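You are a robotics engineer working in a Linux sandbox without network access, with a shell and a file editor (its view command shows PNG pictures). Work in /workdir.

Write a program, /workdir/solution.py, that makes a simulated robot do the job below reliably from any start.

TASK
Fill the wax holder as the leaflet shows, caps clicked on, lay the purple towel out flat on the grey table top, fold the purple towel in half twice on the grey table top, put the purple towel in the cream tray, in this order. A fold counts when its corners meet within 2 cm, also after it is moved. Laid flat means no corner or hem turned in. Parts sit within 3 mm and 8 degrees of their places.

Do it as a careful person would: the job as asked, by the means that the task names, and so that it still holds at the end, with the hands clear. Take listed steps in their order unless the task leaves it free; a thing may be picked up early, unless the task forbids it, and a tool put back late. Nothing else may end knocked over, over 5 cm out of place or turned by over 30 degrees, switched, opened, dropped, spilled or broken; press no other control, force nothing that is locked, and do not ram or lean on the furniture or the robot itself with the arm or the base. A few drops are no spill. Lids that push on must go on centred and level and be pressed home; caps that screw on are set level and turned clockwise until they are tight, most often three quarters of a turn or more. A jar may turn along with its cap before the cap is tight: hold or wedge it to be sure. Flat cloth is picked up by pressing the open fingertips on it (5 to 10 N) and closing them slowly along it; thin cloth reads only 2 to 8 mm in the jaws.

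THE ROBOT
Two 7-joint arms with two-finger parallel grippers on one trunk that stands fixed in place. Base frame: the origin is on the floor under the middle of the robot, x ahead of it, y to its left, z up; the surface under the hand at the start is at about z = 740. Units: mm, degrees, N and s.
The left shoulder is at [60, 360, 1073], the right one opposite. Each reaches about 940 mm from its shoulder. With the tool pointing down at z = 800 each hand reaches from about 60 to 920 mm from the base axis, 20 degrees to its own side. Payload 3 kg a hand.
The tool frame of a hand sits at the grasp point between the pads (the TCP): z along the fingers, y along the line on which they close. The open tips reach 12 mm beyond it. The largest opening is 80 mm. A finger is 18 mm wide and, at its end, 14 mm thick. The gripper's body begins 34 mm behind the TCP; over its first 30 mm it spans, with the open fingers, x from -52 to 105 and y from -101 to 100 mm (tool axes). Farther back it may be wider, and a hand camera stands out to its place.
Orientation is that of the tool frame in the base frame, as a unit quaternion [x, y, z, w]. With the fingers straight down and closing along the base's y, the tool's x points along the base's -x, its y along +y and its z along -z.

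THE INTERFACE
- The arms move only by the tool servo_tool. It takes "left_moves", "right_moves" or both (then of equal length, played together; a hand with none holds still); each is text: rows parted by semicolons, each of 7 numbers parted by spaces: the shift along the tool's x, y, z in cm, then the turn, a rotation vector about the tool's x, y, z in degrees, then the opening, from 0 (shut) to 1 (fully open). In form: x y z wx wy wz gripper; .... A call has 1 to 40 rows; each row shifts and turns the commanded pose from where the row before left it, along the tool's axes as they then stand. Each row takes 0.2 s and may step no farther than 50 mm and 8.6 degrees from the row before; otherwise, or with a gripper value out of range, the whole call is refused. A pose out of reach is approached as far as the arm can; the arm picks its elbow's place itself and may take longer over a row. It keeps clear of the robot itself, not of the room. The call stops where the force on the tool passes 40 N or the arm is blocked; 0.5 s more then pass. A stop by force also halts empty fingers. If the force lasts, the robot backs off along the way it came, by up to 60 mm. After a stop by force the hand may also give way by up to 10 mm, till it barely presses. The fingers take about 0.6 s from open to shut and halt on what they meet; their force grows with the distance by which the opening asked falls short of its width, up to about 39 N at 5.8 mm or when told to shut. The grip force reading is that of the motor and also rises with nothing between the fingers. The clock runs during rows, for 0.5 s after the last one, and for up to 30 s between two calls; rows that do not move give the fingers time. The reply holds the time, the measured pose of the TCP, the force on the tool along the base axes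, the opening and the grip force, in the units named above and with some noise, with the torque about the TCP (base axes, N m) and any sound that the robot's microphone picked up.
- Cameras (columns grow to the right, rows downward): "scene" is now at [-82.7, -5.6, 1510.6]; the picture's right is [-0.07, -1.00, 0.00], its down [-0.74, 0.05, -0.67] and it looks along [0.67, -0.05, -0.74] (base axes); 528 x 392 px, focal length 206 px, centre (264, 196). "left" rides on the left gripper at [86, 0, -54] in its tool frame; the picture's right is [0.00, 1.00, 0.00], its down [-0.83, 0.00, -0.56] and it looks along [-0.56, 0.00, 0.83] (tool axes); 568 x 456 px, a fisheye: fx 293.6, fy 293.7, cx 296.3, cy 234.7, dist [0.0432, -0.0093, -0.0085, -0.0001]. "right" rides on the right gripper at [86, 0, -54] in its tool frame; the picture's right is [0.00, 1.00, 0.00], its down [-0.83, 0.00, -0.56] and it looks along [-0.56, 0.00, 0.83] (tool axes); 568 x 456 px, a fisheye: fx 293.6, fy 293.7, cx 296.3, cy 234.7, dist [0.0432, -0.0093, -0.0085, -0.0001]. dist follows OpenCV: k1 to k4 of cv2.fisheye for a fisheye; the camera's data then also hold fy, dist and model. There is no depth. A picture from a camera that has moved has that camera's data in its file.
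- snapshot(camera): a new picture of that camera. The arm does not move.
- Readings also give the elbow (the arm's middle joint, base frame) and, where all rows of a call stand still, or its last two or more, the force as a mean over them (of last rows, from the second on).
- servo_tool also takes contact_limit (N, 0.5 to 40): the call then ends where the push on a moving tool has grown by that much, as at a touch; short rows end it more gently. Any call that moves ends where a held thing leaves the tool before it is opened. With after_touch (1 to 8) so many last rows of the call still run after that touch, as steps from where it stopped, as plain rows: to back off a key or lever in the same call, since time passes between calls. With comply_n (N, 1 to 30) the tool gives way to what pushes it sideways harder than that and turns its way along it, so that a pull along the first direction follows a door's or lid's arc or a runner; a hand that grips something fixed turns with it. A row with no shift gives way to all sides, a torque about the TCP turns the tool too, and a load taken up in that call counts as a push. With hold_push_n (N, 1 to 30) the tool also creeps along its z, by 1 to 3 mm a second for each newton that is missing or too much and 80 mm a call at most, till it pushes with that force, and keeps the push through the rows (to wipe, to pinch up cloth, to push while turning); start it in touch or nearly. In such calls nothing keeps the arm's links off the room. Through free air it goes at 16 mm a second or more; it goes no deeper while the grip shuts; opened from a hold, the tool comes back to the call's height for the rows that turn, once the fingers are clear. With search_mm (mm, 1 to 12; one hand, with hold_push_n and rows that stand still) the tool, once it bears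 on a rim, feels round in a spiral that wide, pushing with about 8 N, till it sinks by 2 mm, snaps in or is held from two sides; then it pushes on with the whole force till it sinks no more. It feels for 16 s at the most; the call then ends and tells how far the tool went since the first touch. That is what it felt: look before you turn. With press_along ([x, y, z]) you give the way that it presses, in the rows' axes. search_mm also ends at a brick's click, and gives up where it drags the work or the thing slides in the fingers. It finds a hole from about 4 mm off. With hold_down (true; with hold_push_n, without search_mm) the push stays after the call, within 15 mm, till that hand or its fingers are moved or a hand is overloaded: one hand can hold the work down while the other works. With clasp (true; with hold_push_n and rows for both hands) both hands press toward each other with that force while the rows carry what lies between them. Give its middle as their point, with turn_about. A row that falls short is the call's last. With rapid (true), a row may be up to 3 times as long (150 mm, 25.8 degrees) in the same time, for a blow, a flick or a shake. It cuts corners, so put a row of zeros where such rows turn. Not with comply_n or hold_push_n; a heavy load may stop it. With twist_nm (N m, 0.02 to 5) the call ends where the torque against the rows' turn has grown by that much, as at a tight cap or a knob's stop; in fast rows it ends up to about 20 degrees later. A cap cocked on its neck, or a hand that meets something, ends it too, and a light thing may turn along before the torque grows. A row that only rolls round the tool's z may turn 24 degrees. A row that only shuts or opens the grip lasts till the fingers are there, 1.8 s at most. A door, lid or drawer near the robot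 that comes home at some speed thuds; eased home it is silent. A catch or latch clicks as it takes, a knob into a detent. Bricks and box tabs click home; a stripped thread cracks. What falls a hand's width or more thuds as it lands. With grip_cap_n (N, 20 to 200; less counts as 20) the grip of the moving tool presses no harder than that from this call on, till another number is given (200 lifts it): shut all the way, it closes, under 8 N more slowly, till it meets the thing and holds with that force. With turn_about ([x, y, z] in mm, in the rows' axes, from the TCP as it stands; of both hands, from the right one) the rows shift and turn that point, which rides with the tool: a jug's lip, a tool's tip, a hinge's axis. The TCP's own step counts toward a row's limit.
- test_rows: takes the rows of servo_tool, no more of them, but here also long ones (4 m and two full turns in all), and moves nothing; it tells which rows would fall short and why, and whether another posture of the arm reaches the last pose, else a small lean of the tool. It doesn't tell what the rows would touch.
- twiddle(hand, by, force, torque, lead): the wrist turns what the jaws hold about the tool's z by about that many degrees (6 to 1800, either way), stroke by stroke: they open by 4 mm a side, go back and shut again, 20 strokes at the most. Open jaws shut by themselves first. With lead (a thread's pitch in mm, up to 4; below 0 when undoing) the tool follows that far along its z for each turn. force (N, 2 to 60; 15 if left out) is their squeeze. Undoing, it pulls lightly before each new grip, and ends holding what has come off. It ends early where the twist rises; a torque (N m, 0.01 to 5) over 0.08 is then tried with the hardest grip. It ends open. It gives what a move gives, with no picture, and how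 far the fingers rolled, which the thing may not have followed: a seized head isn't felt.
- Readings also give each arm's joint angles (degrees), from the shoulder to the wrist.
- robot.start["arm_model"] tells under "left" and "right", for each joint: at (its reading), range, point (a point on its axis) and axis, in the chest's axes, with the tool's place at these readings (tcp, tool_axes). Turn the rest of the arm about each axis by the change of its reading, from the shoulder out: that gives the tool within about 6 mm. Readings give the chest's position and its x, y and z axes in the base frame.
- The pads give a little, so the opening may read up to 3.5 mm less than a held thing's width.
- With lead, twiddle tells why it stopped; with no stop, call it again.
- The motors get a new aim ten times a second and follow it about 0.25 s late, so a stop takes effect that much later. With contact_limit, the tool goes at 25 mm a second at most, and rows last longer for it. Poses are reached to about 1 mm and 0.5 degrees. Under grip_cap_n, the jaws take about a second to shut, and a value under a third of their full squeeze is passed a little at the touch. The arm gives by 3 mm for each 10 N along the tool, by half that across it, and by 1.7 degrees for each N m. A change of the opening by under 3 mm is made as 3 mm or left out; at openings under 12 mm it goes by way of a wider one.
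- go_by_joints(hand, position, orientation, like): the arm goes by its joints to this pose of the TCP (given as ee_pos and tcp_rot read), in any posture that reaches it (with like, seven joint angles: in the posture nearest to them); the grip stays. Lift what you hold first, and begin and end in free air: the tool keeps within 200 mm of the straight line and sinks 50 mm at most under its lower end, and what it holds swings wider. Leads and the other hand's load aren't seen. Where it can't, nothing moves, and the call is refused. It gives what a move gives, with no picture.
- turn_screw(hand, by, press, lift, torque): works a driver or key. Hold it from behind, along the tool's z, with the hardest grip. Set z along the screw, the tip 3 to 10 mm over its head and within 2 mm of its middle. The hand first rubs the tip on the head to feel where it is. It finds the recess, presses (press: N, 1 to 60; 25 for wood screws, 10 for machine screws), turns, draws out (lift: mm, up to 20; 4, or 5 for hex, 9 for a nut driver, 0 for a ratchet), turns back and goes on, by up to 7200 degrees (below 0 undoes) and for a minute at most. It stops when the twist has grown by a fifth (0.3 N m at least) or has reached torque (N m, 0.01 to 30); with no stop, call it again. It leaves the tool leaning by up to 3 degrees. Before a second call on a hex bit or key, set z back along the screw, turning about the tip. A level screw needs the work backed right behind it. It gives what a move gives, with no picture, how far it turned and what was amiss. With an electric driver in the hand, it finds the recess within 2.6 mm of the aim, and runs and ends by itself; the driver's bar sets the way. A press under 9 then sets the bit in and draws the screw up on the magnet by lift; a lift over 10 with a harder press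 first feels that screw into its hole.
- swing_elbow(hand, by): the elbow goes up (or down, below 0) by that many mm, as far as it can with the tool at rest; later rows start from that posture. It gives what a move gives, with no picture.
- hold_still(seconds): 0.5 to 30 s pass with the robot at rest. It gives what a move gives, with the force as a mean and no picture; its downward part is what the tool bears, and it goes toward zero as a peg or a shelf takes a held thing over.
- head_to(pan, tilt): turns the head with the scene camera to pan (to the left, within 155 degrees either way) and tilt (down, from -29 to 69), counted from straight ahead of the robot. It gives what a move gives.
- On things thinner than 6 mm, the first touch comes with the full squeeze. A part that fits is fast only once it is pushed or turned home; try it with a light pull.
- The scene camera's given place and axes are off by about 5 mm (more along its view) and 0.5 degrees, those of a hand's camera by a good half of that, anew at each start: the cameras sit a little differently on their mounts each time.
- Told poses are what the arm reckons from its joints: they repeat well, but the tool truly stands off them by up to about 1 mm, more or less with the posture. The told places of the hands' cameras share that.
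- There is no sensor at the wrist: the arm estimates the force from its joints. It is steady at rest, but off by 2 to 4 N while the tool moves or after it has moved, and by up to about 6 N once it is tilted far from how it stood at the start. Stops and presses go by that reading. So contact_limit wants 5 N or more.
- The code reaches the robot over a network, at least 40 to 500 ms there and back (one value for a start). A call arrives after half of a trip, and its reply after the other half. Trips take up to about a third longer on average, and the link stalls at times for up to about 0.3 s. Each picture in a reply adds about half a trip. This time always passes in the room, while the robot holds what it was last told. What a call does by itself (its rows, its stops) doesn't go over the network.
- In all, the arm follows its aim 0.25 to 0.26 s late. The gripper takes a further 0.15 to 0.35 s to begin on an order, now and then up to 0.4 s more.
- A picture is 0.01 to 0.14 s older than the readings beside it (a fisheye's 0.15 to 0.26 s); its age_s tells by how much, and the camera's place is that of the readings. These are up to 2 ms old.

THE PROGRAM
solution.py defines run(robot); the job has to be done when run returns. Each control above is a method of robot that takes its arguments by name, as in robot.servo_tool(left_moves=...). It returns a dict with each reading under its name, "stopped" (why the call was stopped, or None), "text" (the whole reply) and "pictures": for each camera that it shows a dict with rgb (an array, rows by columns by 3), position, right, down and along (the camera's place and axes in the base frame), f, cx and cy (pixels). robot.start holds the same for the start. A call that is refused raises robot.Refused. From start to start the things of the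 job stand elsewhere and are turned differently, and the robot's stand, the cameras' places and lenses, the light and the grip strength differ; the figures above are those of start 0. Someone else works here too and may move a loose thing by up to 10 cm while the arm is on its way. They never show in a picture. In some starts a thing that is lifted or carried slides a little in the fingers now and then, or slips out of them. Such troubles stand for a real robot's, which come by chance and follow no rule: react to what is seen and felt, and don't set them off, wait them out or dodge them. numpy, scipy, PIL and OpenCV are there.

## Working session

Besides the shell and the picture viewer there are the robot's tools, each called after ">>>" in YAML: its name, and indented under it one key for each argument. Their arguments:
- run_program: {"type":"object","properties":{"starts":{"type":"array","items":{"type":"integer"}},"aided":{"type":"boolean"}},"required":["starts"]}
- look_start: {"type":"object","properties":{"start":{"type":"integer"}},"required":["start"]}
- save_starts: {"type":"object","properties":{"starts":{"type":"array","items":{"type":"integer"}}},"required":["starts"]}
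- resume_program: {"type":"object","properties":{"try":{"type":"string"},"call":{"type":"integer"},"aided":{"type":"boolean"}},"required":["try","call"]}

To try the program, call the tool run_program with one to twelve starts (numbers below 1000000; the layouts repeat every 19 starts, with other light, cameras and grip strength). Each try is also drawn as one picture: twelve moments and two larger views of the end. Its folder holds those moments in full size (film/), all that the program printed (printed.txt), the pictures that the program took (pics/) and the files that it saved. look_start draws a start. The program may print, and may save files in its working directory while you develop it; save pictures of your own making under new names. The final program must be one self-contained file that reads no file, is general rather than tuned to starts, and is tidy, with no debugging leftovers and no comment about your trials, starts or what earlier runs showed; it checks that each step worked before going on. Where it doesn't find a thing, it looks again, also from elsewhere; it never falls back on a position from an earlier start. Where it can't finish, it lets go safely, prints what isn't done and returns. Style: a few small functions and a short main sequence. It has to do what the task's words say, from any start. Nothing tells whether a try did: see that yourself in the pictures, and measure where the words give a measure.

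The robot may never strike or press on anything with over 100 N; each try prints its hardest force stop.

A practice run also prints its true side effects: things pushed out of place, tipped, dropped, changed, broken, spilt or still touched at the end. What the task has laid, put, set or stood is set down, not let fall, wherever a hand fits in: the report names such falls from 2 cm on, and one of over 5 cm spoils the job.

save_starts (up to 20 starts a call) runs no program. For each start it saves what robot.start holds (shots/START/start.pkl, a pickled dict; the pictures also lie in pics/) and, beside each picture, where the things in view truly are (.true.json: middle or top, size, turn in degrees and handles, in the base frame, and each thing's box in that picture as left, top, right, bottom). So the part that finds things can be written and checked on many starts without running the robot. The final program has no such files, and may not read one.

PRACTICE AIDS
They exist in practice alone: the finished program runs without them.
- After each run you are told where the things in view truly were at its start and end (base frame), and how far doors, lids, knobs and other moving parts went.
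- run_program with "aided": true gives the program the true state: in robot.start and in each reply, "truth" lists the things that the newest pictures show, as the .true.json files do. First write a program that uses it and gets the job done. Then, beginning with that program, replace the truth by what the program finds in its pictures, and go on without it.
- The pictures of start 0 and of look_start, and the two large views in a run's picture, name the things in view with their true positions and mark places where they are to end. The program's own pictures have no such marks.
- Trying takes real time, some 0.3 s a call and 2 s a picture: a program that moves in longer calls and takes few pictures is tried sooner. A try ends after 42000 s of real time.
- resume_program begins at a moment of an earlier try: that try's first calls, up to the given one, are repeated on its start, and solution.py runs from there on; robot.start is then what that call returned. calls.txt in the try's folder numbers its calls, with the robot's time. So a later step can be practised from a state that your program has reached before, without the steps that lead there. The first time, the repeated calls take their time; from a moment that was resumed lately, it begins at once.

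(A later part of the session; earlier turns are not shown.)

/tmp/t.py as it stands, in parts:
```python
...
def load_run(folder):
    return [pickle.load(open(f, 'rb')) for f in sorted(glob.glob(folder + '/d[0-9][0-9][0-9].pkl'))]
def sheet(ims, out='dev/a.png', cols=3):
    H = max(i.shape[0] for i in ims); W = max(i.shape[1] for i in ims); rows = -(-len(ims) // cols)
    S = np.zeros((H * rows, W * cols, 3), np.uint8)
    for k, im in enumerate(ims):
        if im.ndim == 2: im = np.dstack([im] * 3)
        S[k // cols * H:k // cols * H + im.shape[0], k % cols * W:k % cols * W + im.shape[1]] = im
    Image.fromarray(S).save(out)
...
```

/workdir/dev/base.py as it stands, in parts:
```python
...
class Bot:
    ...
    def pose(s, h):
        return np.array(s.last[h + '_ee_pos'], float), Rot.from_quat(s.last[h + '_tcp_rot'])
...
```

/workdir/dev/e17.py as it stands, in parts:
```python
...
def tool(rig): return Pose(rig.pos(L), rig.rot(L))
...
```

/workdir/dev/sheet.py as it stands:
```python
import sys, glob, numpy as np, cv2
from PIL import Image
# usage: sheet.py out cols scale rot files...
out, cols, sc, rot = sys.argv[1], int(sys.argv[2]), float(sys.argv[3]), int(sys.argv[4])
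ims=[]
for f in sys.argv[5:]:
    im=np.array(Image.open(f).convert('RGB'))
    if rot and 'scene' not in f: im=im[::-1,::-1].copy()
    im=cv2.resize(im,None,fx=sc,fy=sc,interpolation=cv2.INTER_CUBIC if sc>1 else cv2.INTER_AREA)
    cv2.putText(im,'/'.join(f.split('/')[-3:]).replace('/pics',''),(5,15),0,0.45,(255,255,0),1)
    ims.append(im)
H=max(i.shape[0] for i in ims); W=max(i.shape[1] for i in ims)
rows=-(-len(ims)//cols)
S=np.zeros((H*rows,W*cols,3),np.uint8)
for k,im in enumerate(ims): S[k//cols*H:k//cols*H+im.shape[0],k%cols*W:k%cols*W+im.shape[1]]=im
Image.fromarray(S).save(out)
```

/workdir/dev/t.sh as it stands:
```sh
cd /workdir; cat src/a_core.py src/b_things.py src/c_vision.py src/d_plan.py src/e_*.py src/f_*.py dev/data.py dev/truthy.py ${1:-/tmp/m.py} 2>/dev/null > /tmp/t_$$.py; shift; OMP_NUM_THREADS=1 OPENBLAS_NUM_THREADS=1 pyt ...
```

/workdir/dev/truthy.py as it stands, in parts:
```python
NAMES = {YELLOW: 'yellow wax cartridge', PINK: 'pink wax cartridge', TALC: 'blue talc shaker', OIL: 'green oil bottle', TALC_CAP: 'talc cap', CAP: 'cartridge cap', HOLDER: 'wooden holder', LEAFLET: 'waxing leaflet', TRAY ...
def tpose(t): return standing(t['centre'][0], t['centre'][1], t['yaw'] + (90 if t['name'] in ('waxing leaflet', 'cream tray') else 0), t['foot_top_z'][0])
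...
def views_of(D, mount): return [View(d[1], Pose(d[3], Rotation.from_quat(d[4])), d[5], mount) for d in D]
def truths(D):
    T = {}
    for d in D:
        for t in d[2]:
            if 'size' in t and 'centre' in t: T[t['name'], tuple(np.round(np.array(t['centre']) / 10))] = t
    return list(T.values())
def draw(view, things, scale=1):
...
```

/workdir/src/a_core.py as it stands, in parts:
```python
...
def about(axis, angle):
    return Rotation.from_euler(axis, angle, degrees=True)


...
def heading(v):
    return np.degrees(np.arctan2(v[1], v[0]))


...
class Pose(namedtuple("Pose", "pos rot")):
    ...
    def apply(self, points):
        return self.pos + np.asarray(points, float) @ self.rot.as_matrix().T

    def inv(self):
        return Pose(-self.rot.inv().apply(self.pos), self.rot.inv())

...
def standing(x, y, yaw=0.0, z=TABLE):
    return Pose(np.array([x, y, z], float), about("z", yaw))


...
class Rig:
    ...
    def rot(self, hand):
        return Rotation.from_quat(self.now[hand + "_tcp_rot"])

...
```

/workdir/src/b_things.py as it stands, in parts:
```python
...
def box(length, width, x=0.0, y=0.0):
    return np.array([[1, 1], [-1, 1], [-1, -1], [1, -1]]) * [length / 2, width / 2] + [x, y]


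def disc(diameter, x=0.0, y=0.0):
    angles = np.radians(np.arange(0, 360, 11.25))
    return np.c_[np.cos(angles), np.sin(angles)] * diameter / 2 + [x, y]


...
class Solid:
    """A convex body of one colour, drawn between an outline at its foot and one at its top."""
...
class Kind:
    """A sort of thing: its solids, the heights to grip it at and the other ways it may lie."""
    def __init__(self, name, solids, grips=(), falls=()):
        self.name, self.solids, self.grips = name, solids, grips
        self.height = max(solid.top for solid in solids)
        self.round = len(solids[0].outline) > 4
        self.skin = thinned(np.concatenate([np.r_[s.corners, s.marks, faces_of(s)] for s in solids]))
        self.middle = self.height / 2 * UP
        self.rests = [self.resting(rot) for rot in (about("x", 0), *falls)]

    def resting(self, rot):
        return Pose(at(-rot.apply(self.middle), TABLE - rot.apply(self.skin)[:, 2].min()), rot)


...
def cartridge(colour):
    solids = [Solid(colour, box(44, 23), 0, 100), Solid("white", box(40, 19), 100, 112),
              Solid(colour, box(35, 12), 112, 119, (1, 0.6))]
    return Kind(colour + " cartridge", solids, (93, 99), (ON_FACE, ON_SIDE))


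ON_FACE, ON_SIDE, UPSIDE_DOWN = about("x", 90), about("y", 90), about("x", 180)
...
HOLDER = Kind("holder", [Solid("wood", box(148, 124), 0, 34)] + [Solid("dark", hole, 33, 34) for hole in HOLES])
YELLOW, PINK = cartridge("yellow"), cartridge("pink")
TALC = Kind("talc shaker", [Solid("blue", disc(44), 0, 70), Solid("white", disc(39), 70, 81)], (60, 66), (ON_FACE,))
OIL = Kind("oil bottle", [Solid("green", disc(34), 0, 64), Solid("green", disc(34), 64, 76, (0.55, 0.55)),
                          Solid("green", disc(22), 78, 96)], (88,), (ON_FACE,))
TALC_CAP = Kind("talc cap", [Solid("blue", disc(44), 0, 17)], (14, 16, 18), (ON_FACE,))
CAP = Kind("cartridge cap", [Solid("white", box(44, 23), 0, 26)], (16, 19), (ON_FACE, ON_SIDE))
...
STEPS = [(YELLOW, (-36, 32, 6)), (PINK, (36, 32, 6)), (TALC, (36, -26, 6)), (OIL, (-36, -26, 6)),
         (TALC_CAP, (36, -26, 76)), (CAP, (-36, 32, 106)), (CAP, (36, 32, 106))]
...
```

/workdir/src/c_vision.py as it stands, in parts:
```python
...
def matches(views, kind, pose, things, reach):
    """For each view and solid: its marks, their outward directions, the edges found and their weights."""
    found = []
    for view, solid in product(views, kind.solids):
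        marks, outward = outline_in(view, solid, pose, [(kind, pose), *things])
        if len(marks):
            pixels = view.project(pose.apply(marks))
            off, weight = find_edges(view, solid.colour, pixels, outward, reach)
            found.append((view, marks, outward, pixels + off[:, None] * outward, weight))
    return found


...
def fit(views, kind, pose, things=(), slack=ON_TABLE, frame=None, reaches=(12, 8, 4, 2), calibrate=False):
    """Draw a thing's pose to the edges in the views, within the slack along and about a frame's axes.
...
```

View /workdir/dev/a.png

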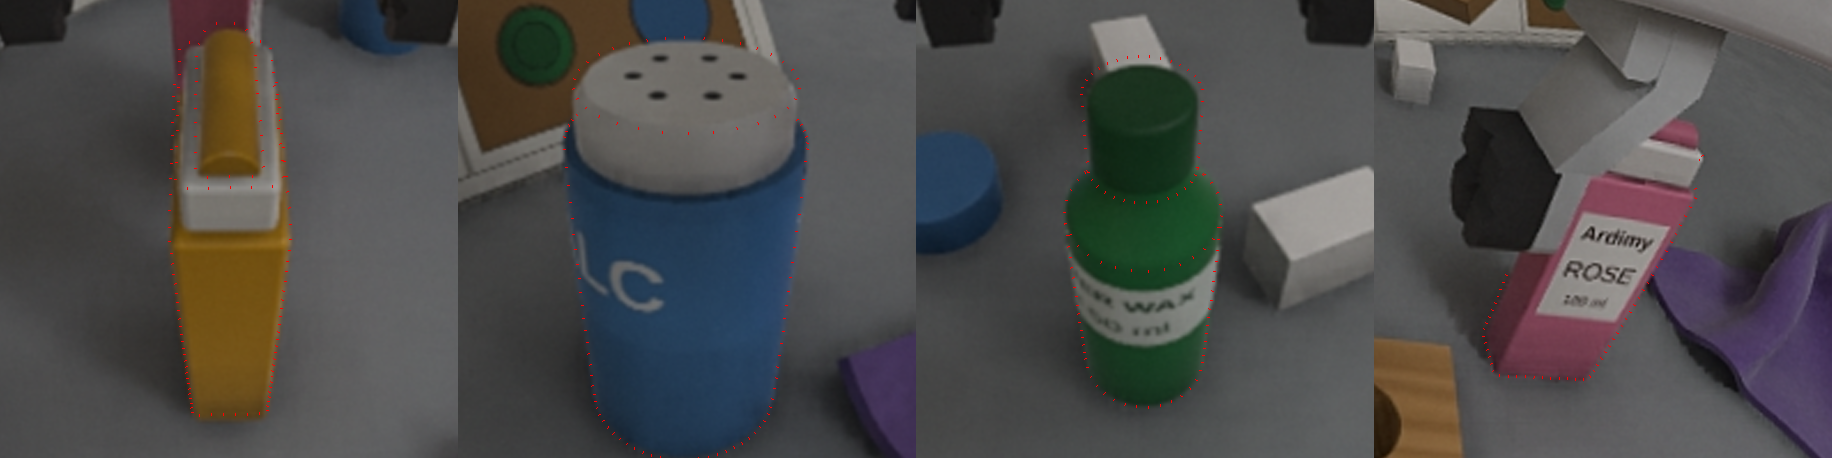

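```bash
cd /workdir && sed -i 's/^MOUNT_SLACK = .*/MOUNT_SLACK = np.array([3, 3, 6, 0.3, 0.3, 0.3])/' src/c_vision.py && sed -i 's/    for view, solid in product(views, kind.solids):/    for view, solid in product(views, [solid for solid in kind.solids if solid.colour]):/' src/c_vision.py && cat > /tmp/m.py <<'E'
R = []
for s in (101, 104, 105, 106, 107, 108, 109):
    D = load_run('runs/030_start%d' % s); mount = np.zeros(6); n = [i for i, d in enumerate(D) if d[0] == 'calib'][-1] + 1
    V = views_of(D[:n], mount); T = truths(D[:5]); H = tpose([t for t in T if t['name'] == 'wooden holder'][0])
    for i in range(3): H = fit(V, HOLDER, H, calibrate=True).pose
    R.append((D, V, T, mount)); 
    if sys.argv[1] == '0': print(s, mount.round(2))
def cart(c): return lambda p: Kind('c', [Solid(c, box(p[0], p[1]), 0, p[2]), Solid('white', box(p[3], p[4]), p[2], p[5]), Solid(c, box(p[6], p[7]), p[5], p[8], (1, p[9] / 10))])
jobs = [(PINK, cart('pink'), [44, 23, 100, 40, 19, 112, 35, 12, 119, 6], 'pre 1'),
 (TALC, lambda p: Kind('t', [Solid('blue', disc(p[0]), p[4], p[1]), Solid('white', disc(p[2]), p[1], p[3])]), [44, 70, 39, 81, 0], 'pre 2'),
 (OIL, lambda p: Kind('o', [Solid('green', disc(p[0]), p[6], p[1]), Solid(None, disc(p[0]), p[1], 76, (.55, .55)), Solid('green', disc(p[2]), p[3], p[4])]), [34, 62, 21, 79, 96, 0, 0], 'pre 3'),
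 (TALC_CAP, lambda p: Kind('t', [Solid('blue', disc(p[0]), p[2], p[1])]), [44, 17, 0], 'pre 4'),
 (CAP, lambda p: Kind('t', [Solid('white', box(p[0], p[1]), 0, p[2])]), [44, 23, 26], 'pre 5')]
for K, make, p, tag in (jobs[:1] + jobs[4:] if sys.argv[1] == '0' else jobs[1:4]):
    S = []
    for D, V, T, mount in R:
        pre = [d for d in D if d[0] == tag]
        if not pre: continue
        t = tpose(min([t for t in T if t['name'] == NAMES[K]], key=lambda t: np.linalg.norm(t['centre'] - pre[0][3])))
        VV = V[1:2] + V[-2:] + views_of(pre, mount); S.append((VV, fit(VV, K, t).pose))
    def sc(p):
        k = make(p); return np.mean([fit(VV, k, t, reaches=(4, 2)).score for VV, t in S])
    p = np.array(p, float); best = sc(p); b0 = best
    for step in (1, 1, .5):
        for i in range(len(p)):
            for sgn in (1, -1):
                q = p.copy(); q[i] += sgn * step; s = sc(q)
                if s > best + 0.001: best, p = s, q; break
    print(K.name, p, '%.3f -> %.3f' % (b0, best))
E
(sh dev/t.sh /tmp/m.py 0 > /tmp/o1 &  sh dev/t.sh /tmp/m.py 1 > /tmp/o2; wait; cat /tmp/o1 /tmp/o2)
```

```text
101 [ 1.5   3.41  7.93 -0.24  0.2  -0.05]
104 [-2.02  2.54  1.44 -0.17 -0.1   0.16]
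105 [-2.18  2.96 -1.49  0.06  0.44 -0.25]
106 [-3.29  1.77 -0.7  -0.04  0.29 -0.11]
107 [-0.72  1.68 -1.9   0.05 -0.12 -0.19]
108 [ 1.35  1.1   0.36 -0.07 -0.27 -0.  ]
109 [-1.63 -2.35 -7.18  0.01  0.06 -0.11]
pink cartridge [ 43.   22.5 100.5  39.5  18.  114.   34.   11.  120.    6. ] 0.605 -> 0.693
cartridge cap [44. 23. 26.] 0.788 -> 0.788
talc shaker [44.  70.5 37.5 81.   2. ] 0.622 -> 0.667
oil bottle [33.  64.5 20.  81.5 96.   0.   1.5] 0.487 -> 0.573
talc cap [44.  16.5  0. ] 0.786 -> 0.804
```

```bash
cd /workdir && python3 - <<'E'
p='/workdir/src/b_things.py'; s=open(p).read()
s=s.replace("self.rests = [self.resting(rot) for rot in (about(\"x\", 0), *falls)]","self.rests = [standing(0, 0)] + [self.resting(rot) for rot in falls]")
s=s.replace('''[Solid(colour, box(44, 23), 0, 100), Solid("white", box(40, 19), 100, 112),
              Solid(colour, box(35, 12), 112, 119, (1, 0.6))]''','''[Solid(colour, box(43.4, 22.6), 0.3, 100), Solid("white", box(39.5, 18), 100, 114),
              Solid(colour, box(34, 11), 114, 120, (1, 0.6))]''')
s=s.replace('''Solid("blue", disc(44), 0, 70), Solid("white", disc(39), 70, 81)''','''Solid("blue", disc(44), 1.5, 70), Solid("white", disc(37.5), 70, 81)''')
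s=s.replace('''[Solid("green", disc(34), 0, 64), Solid("green", disc(34), 64, 76, (0.55, 0.55)),
                          Solid("green", disc(22), 78, 96)], (88,), (ON_FACE,))''','''[Solid("green", disc(33.5), 1.5, 64), Solid(None, disc(33.5), 64, 80, (0.5, 0.5)),
                          Solid("green", disc(20), 80, 96)], (92,), (ON_FACE,))''')
s=s.replace('Solid("blue", disc(44), 0, 17)','Solid("blue", disc(44), 0, 16.5)')
open(p,'w').write(s)
E
cat > dev/v2.py <<'E'
E = {}
for f in sys.argv[1:]:
    D = load_run(f); mount = np.zeros(6); n = [i for i, d in enumerate(D) if d[0] == 'calib'][-1] + 1
    V = views_of(D[:n], mount); T = truths(D[:5]); H = tpose([t for t in T if t['name'] == 'wooden holder'][0])
    for i in range(3): H = fit(V, HOLDER, H, calibrate=True).pose
    tag = {d[0]: d for d in D}; seated = []
    for i, (K, seat) in enumerate(STEPS):
        if 'rim %d' % i not in tag: continue
        d = tag['pre %d' % i]; v = views_of([d], mount)[0]
        near = lambda d, name: min([t for t in d[2] if t['name'] == name] or [None], key=lambda t: 0 if t is None else np.linalg.norm(t['centre'] - d[3]))
        t = tpose(near(d, NAMES[K])); F = fit([v], K, t, reaches=(8, 4, 2)); ax = about('z', heading(v.tool.rot.apply([1, 0, 0]))).inv()
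        e1 = [*ax.apply(F.pose.pos - t.pos)[:2], 0 if K.round else heading((t.rot.inv() * F.pose.rot).apply([1, 0, 0])), F.score]
        v = views_of([tag['held %d' % i]], mount)[0]; held = v.tool.inv() * F.pose
        slack = np.array([2, 1, 2, .3, 2, 0 if K.round else 2])
        Fh = fit([v], K, F.pose, slack=slack, frame=v.tool, reaches=(8, 4, 2)); h1 = v.tool.inv() * Fh.pose
        d = tag['rim %d' % i]; v = views_of([d], mount)[0]
        Fr = fit([v], K, v.tool * held, slack=slack, frame=v.tool, reaches=(8, 4, 2)); h2 = v.tool.inv() * Fr.pose
        Ht = tpose(near(d, 'wooden holder')) if near(d, 'wooden holder') else H
        things = [(k, Ht * standing(*s[:2], 0, s[2])) for k, s in seated] + [(K, Fr.pose)]
        Hf = fit([v], HOLDER, Ht, things, reaches=(8, 4, 2)); ax = about('z', heading(v.tool.rot.apply([1, 0, 0]))).inv()
        tp = near(d, NAMES[K])
        rel = Fr.pose.pos - Hf.pose.apply(seat) - (np.array(tp['centre']) - K.middle - Ht.apply(seat)) if tp else np.zeros(3)
        E.setdefault(K.name, []).append([*e1, *(h1.pos - held.pos), Fh.score, *(h2.pos - held.pos), np.degrees((h2.rot * held.rot.inv()).as_rotvec()[1]), Fr.score, *ax.apply(Hf.pose.pos - Ht.pos)[:2], Hf.score, Hf.seen, *ax.apply(rel)])
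        seated.append((K, seat))
np.set_printoptions(precision=1, suppress=True, linewidth=200, formatter={'float': '{:5.1f}'.format})
print('      pre: x  y  yaw  sc | held dx dy dz sc | rim dx dy dz ry sc | holder x y sc n | rel x y z')
for k, e in E.items(): print(k[:9].ljust(9), len(e), np.mean(e, 0), '\n           ', np.std(e, 0))
E
sh dev/t.sh dev/v2.py runs/030_start10[1456789]
```

```text
      pre: x  y  yaw  sc | held dx dy dz sc | rim dx dy dz ry sc | holder x y sc n | rel x y z
yellow ca 7 [ -1.1   0.1  -0.2   0.6   0.0   0.1   0.2   0.6   1.2   0.1   0.5   0.7   0.6  -0.1  -0.2   0.9 229.9  -0.1   0.2  -0.4] 
            [  0.6   0.8   0.5   0.1   0.3   0.5   0.3   0.0   0.5   0.6   0.5   0.1   0.0   1.0   0.6   0.2  19.6   0.8   1.0   0.4]
pink cart 6 [ -0.4  -0.2  -0.1   0.8   0.1  -0.3  -0.2   0.6  -1.8  -0.2   0.2  -0.8   0.5   0.1  -0.1   1.0 227.3  -2.5  -0.3   0.4] 
            [  1.0   0.6   0.3   0.1   0.6   0.2   0.3   0.0   1.9   0.5   1.3   1.3   0.1   0.8   0.4   0.0  13.5   2.5   0.4   1.0]
oil bottl 7 [ -0.0   0.0   0.0   0.6  -0.7  -0.1   0.7   0.5  -1.3  -0.3   1.4  -1.2   0.3  -0.3   0.3   0.8 182.3  -1.1  -0.1  -0.4] 
            [  1.3   0.6   0.0   0.0   0.8   0.6   0.3   0.1   2.1   0.8   1.1   1.1   0.1   0.9   0.6   0.1  24.4   2.5   0.5   0.7]
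cartridge 10 [ -0.4   0.3   0.0   0.9   0.1  -0.0  -0.1   0.3  -0.1   0.1  -0.2  -0.4   0.1  -0.2  -0.3   0.9 172.2  -0.4   0.4   0.4] 
            [  1.1   0.8   0.2   0.1   0.5   0.7   0.3   0.2   0.5   0.4   0.8   0.6   0.1   1.1   0.7   0.0  30.0   1.1   0.8   1.0]
talc shak 5 [ -0.7  -0.1   0.0   0.7  -0.3  -0.3   0.2   0.6  -1.2  -0.4  -1.2  -1.3   0.5  -0.4  -0.4   0.8 189.4  -1.3   0.7   0.3] 
            [  0.9   0.4   0.0   0.0   0.5   0.7   1.0   0.1   2.3   1.1   1.6   2.4   0.1   0.4   0.7   0.0  22.7   3.1   0.5   0.4]
talc cap  5 [ -0.2  -0.2   0.0   0.9  -0.3  -0.4  -0.2   0.9  -0.6  -0.6   0.2  -0.4   0.9  -0.2  -0.2   0.8 165.2  -0.6   0.2  -0.6] 
            [  0.6   0.3   0.0   0.1   0.5   0.4   0.4   0.0   0.4   0.4   0.6   0.4   0.0   0.4   0.7   0.0  16.2   0.7   0.7   0.1]
```

```bash
cd /workdir && python3 - <<'E'
s=open('/workdir/dev/v2.py').read()
s=s.replace("E = {}","E = {}; ims = []")
s=s.replace("        seated.append((K, seat))","""        seated.append((K, seat))
        if abs(rel[0]) > 1.8 and len(ims) < 8:
            print(f[-3:], K.name, rel.round(1), (h2.pos - held.pos).round(1), tp['tilt'])
            im = draw(v, [(K, Fr.pose), (HOLDER, Hf.pose)], 1.8); ims.append(im[:620, 330:660])""")
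s+="sheet(ims, cols=6)\n"
open('/tmp/m.py','w').write(s)
E
sh dev/t.sh /tmp/m.py runs/030_start10[1456789] | head -9
```

```text
101 oil bottle [ 5.5 -3.6 -0.1] [-5.7  0.5  0.6] 0
106 oil bottle [ 2.1 -0.4 -1.2] [-1.9  0.6  0.6] 0
106 cartridge cap [-1.9  3.4 -0.4] [-0.9  1.3  0.4] 0
108 pink cartridge [ 2.5 -5.3  1.5] [-4.8  0.1 -0.4] 0
      pre: x  y  yaw  sc | held dx dy dz sc | rim dx dy dz ry sc | holder x y sc n | rel x y z
yellow ca 7 [ -1.1   0.1  -0.2   0.6   0.0   0.1   0.2   0.6   1.2   0.1   0.5   0.7   0.6  -0.1  -0.2   0.9 229.9  -0.1   0.2  -0.4] 
            [  0.6   0.8   0.5   0.1   0.3   0.5   0.3   0.0   0.5   0.6   0.5   0.1   0.0   1.0   0.6   0.2  19.6   0.8   1.0   0.4]
pink cart 6 [ -0.4  -0.2  -0.1   0.8   0.1  -0.3  -0.2   0.6  -1.8  -0.2   0.2  -0.8   0.5   0.1  -0.1   1.0 227.3  -2.5  -0.3   0.4] 
            [  1.0   0.6   0.3   0.1   0.6   0.2   0.3   0.0   1.9   0.5   1.3   1.3   0.1   0.8   0.4   0.0  13.5   2.5   0.4   1.0]
```

View /workdir/dev/a.png

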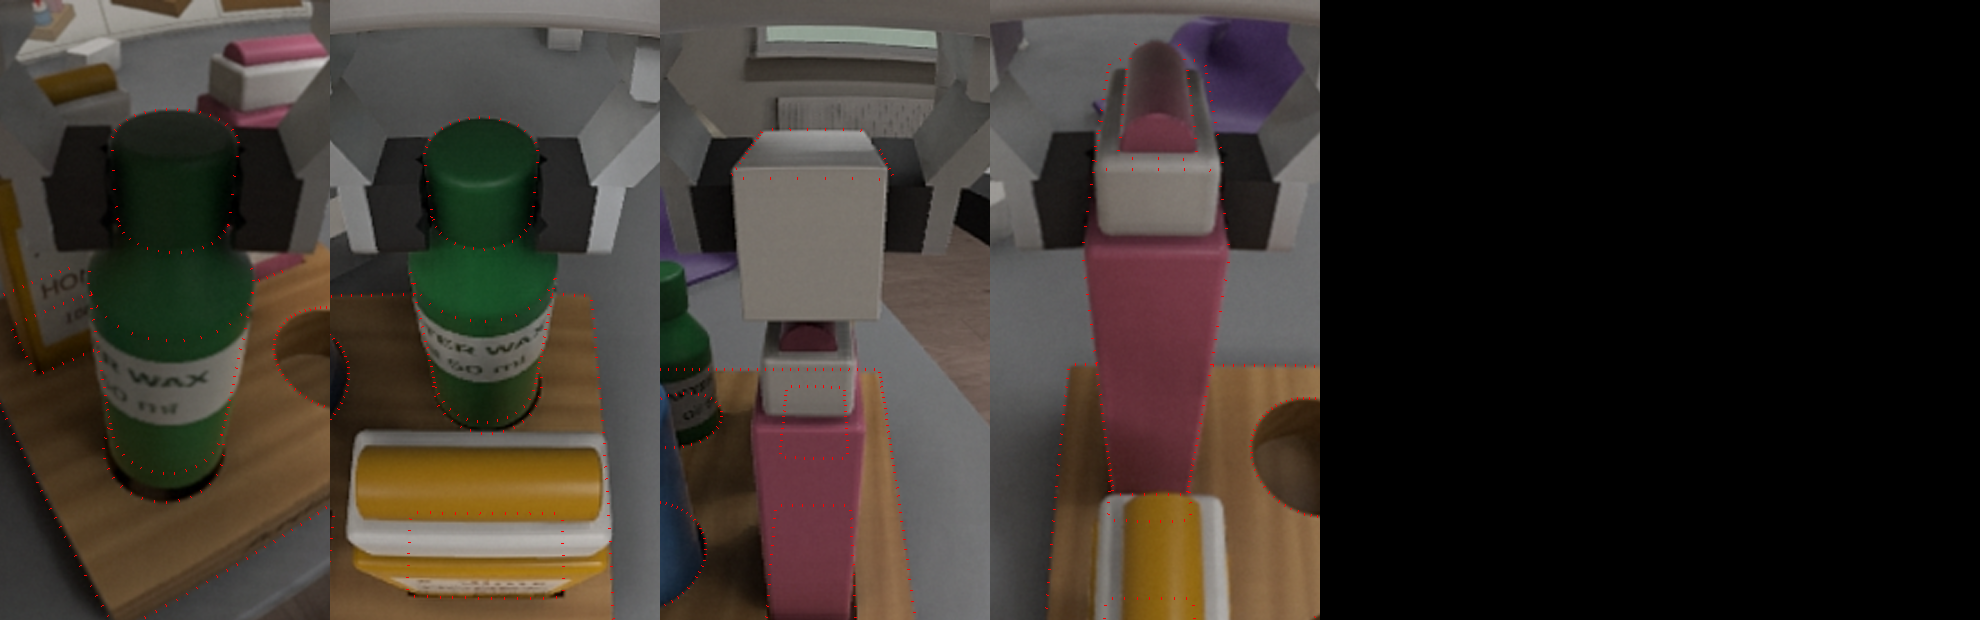

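```bash
cd /workdir && grep -n "left the tool" -A12 runs/028_start0/log.txt | grep "#" | tail -2 | cut -c1-250; ls runs/028_start0/pics/*_left.png | tail -14 | tr '\n' ' '; python3 dev/sheet.py dev/a.png 4 0.8 1 $(ls runs/028_start0/pics/*_left.png | tail -8)
```

```text
109-   # cartridge cap pushed to [7.0,-14.3,-5.9] [2.1,-0.1,8.9]
114-   # [([614.0, 282.0, 753.0], -4.0, 0, [740.0, 766.0]), ([612.0, 134.0, 751.0], -69.0, 90, [740.0, 763.0])] [483.0, 337.0, 757.0]
runs/028_start0/pics/079_left.png runs/028_start0/pics/083_left.png runs/028_start0/pics/086_left.png runs/028_start0/pics/088_left.png runs/028_start0/pics/092_left.png runs/028_start0/pics/094_left.png runs/028_start0/pics/098_left.png runs/028_start0/pics/101_left.png runs/028_start0/pics/103_left.png runs/028_start0/pics/107_left.png runs/028_start0/pics/109_left.png runs/028_start0/pics/114_left.png runs/028_start0/pics/117_left.png runs/028_start0/pics/119_left.png 
```

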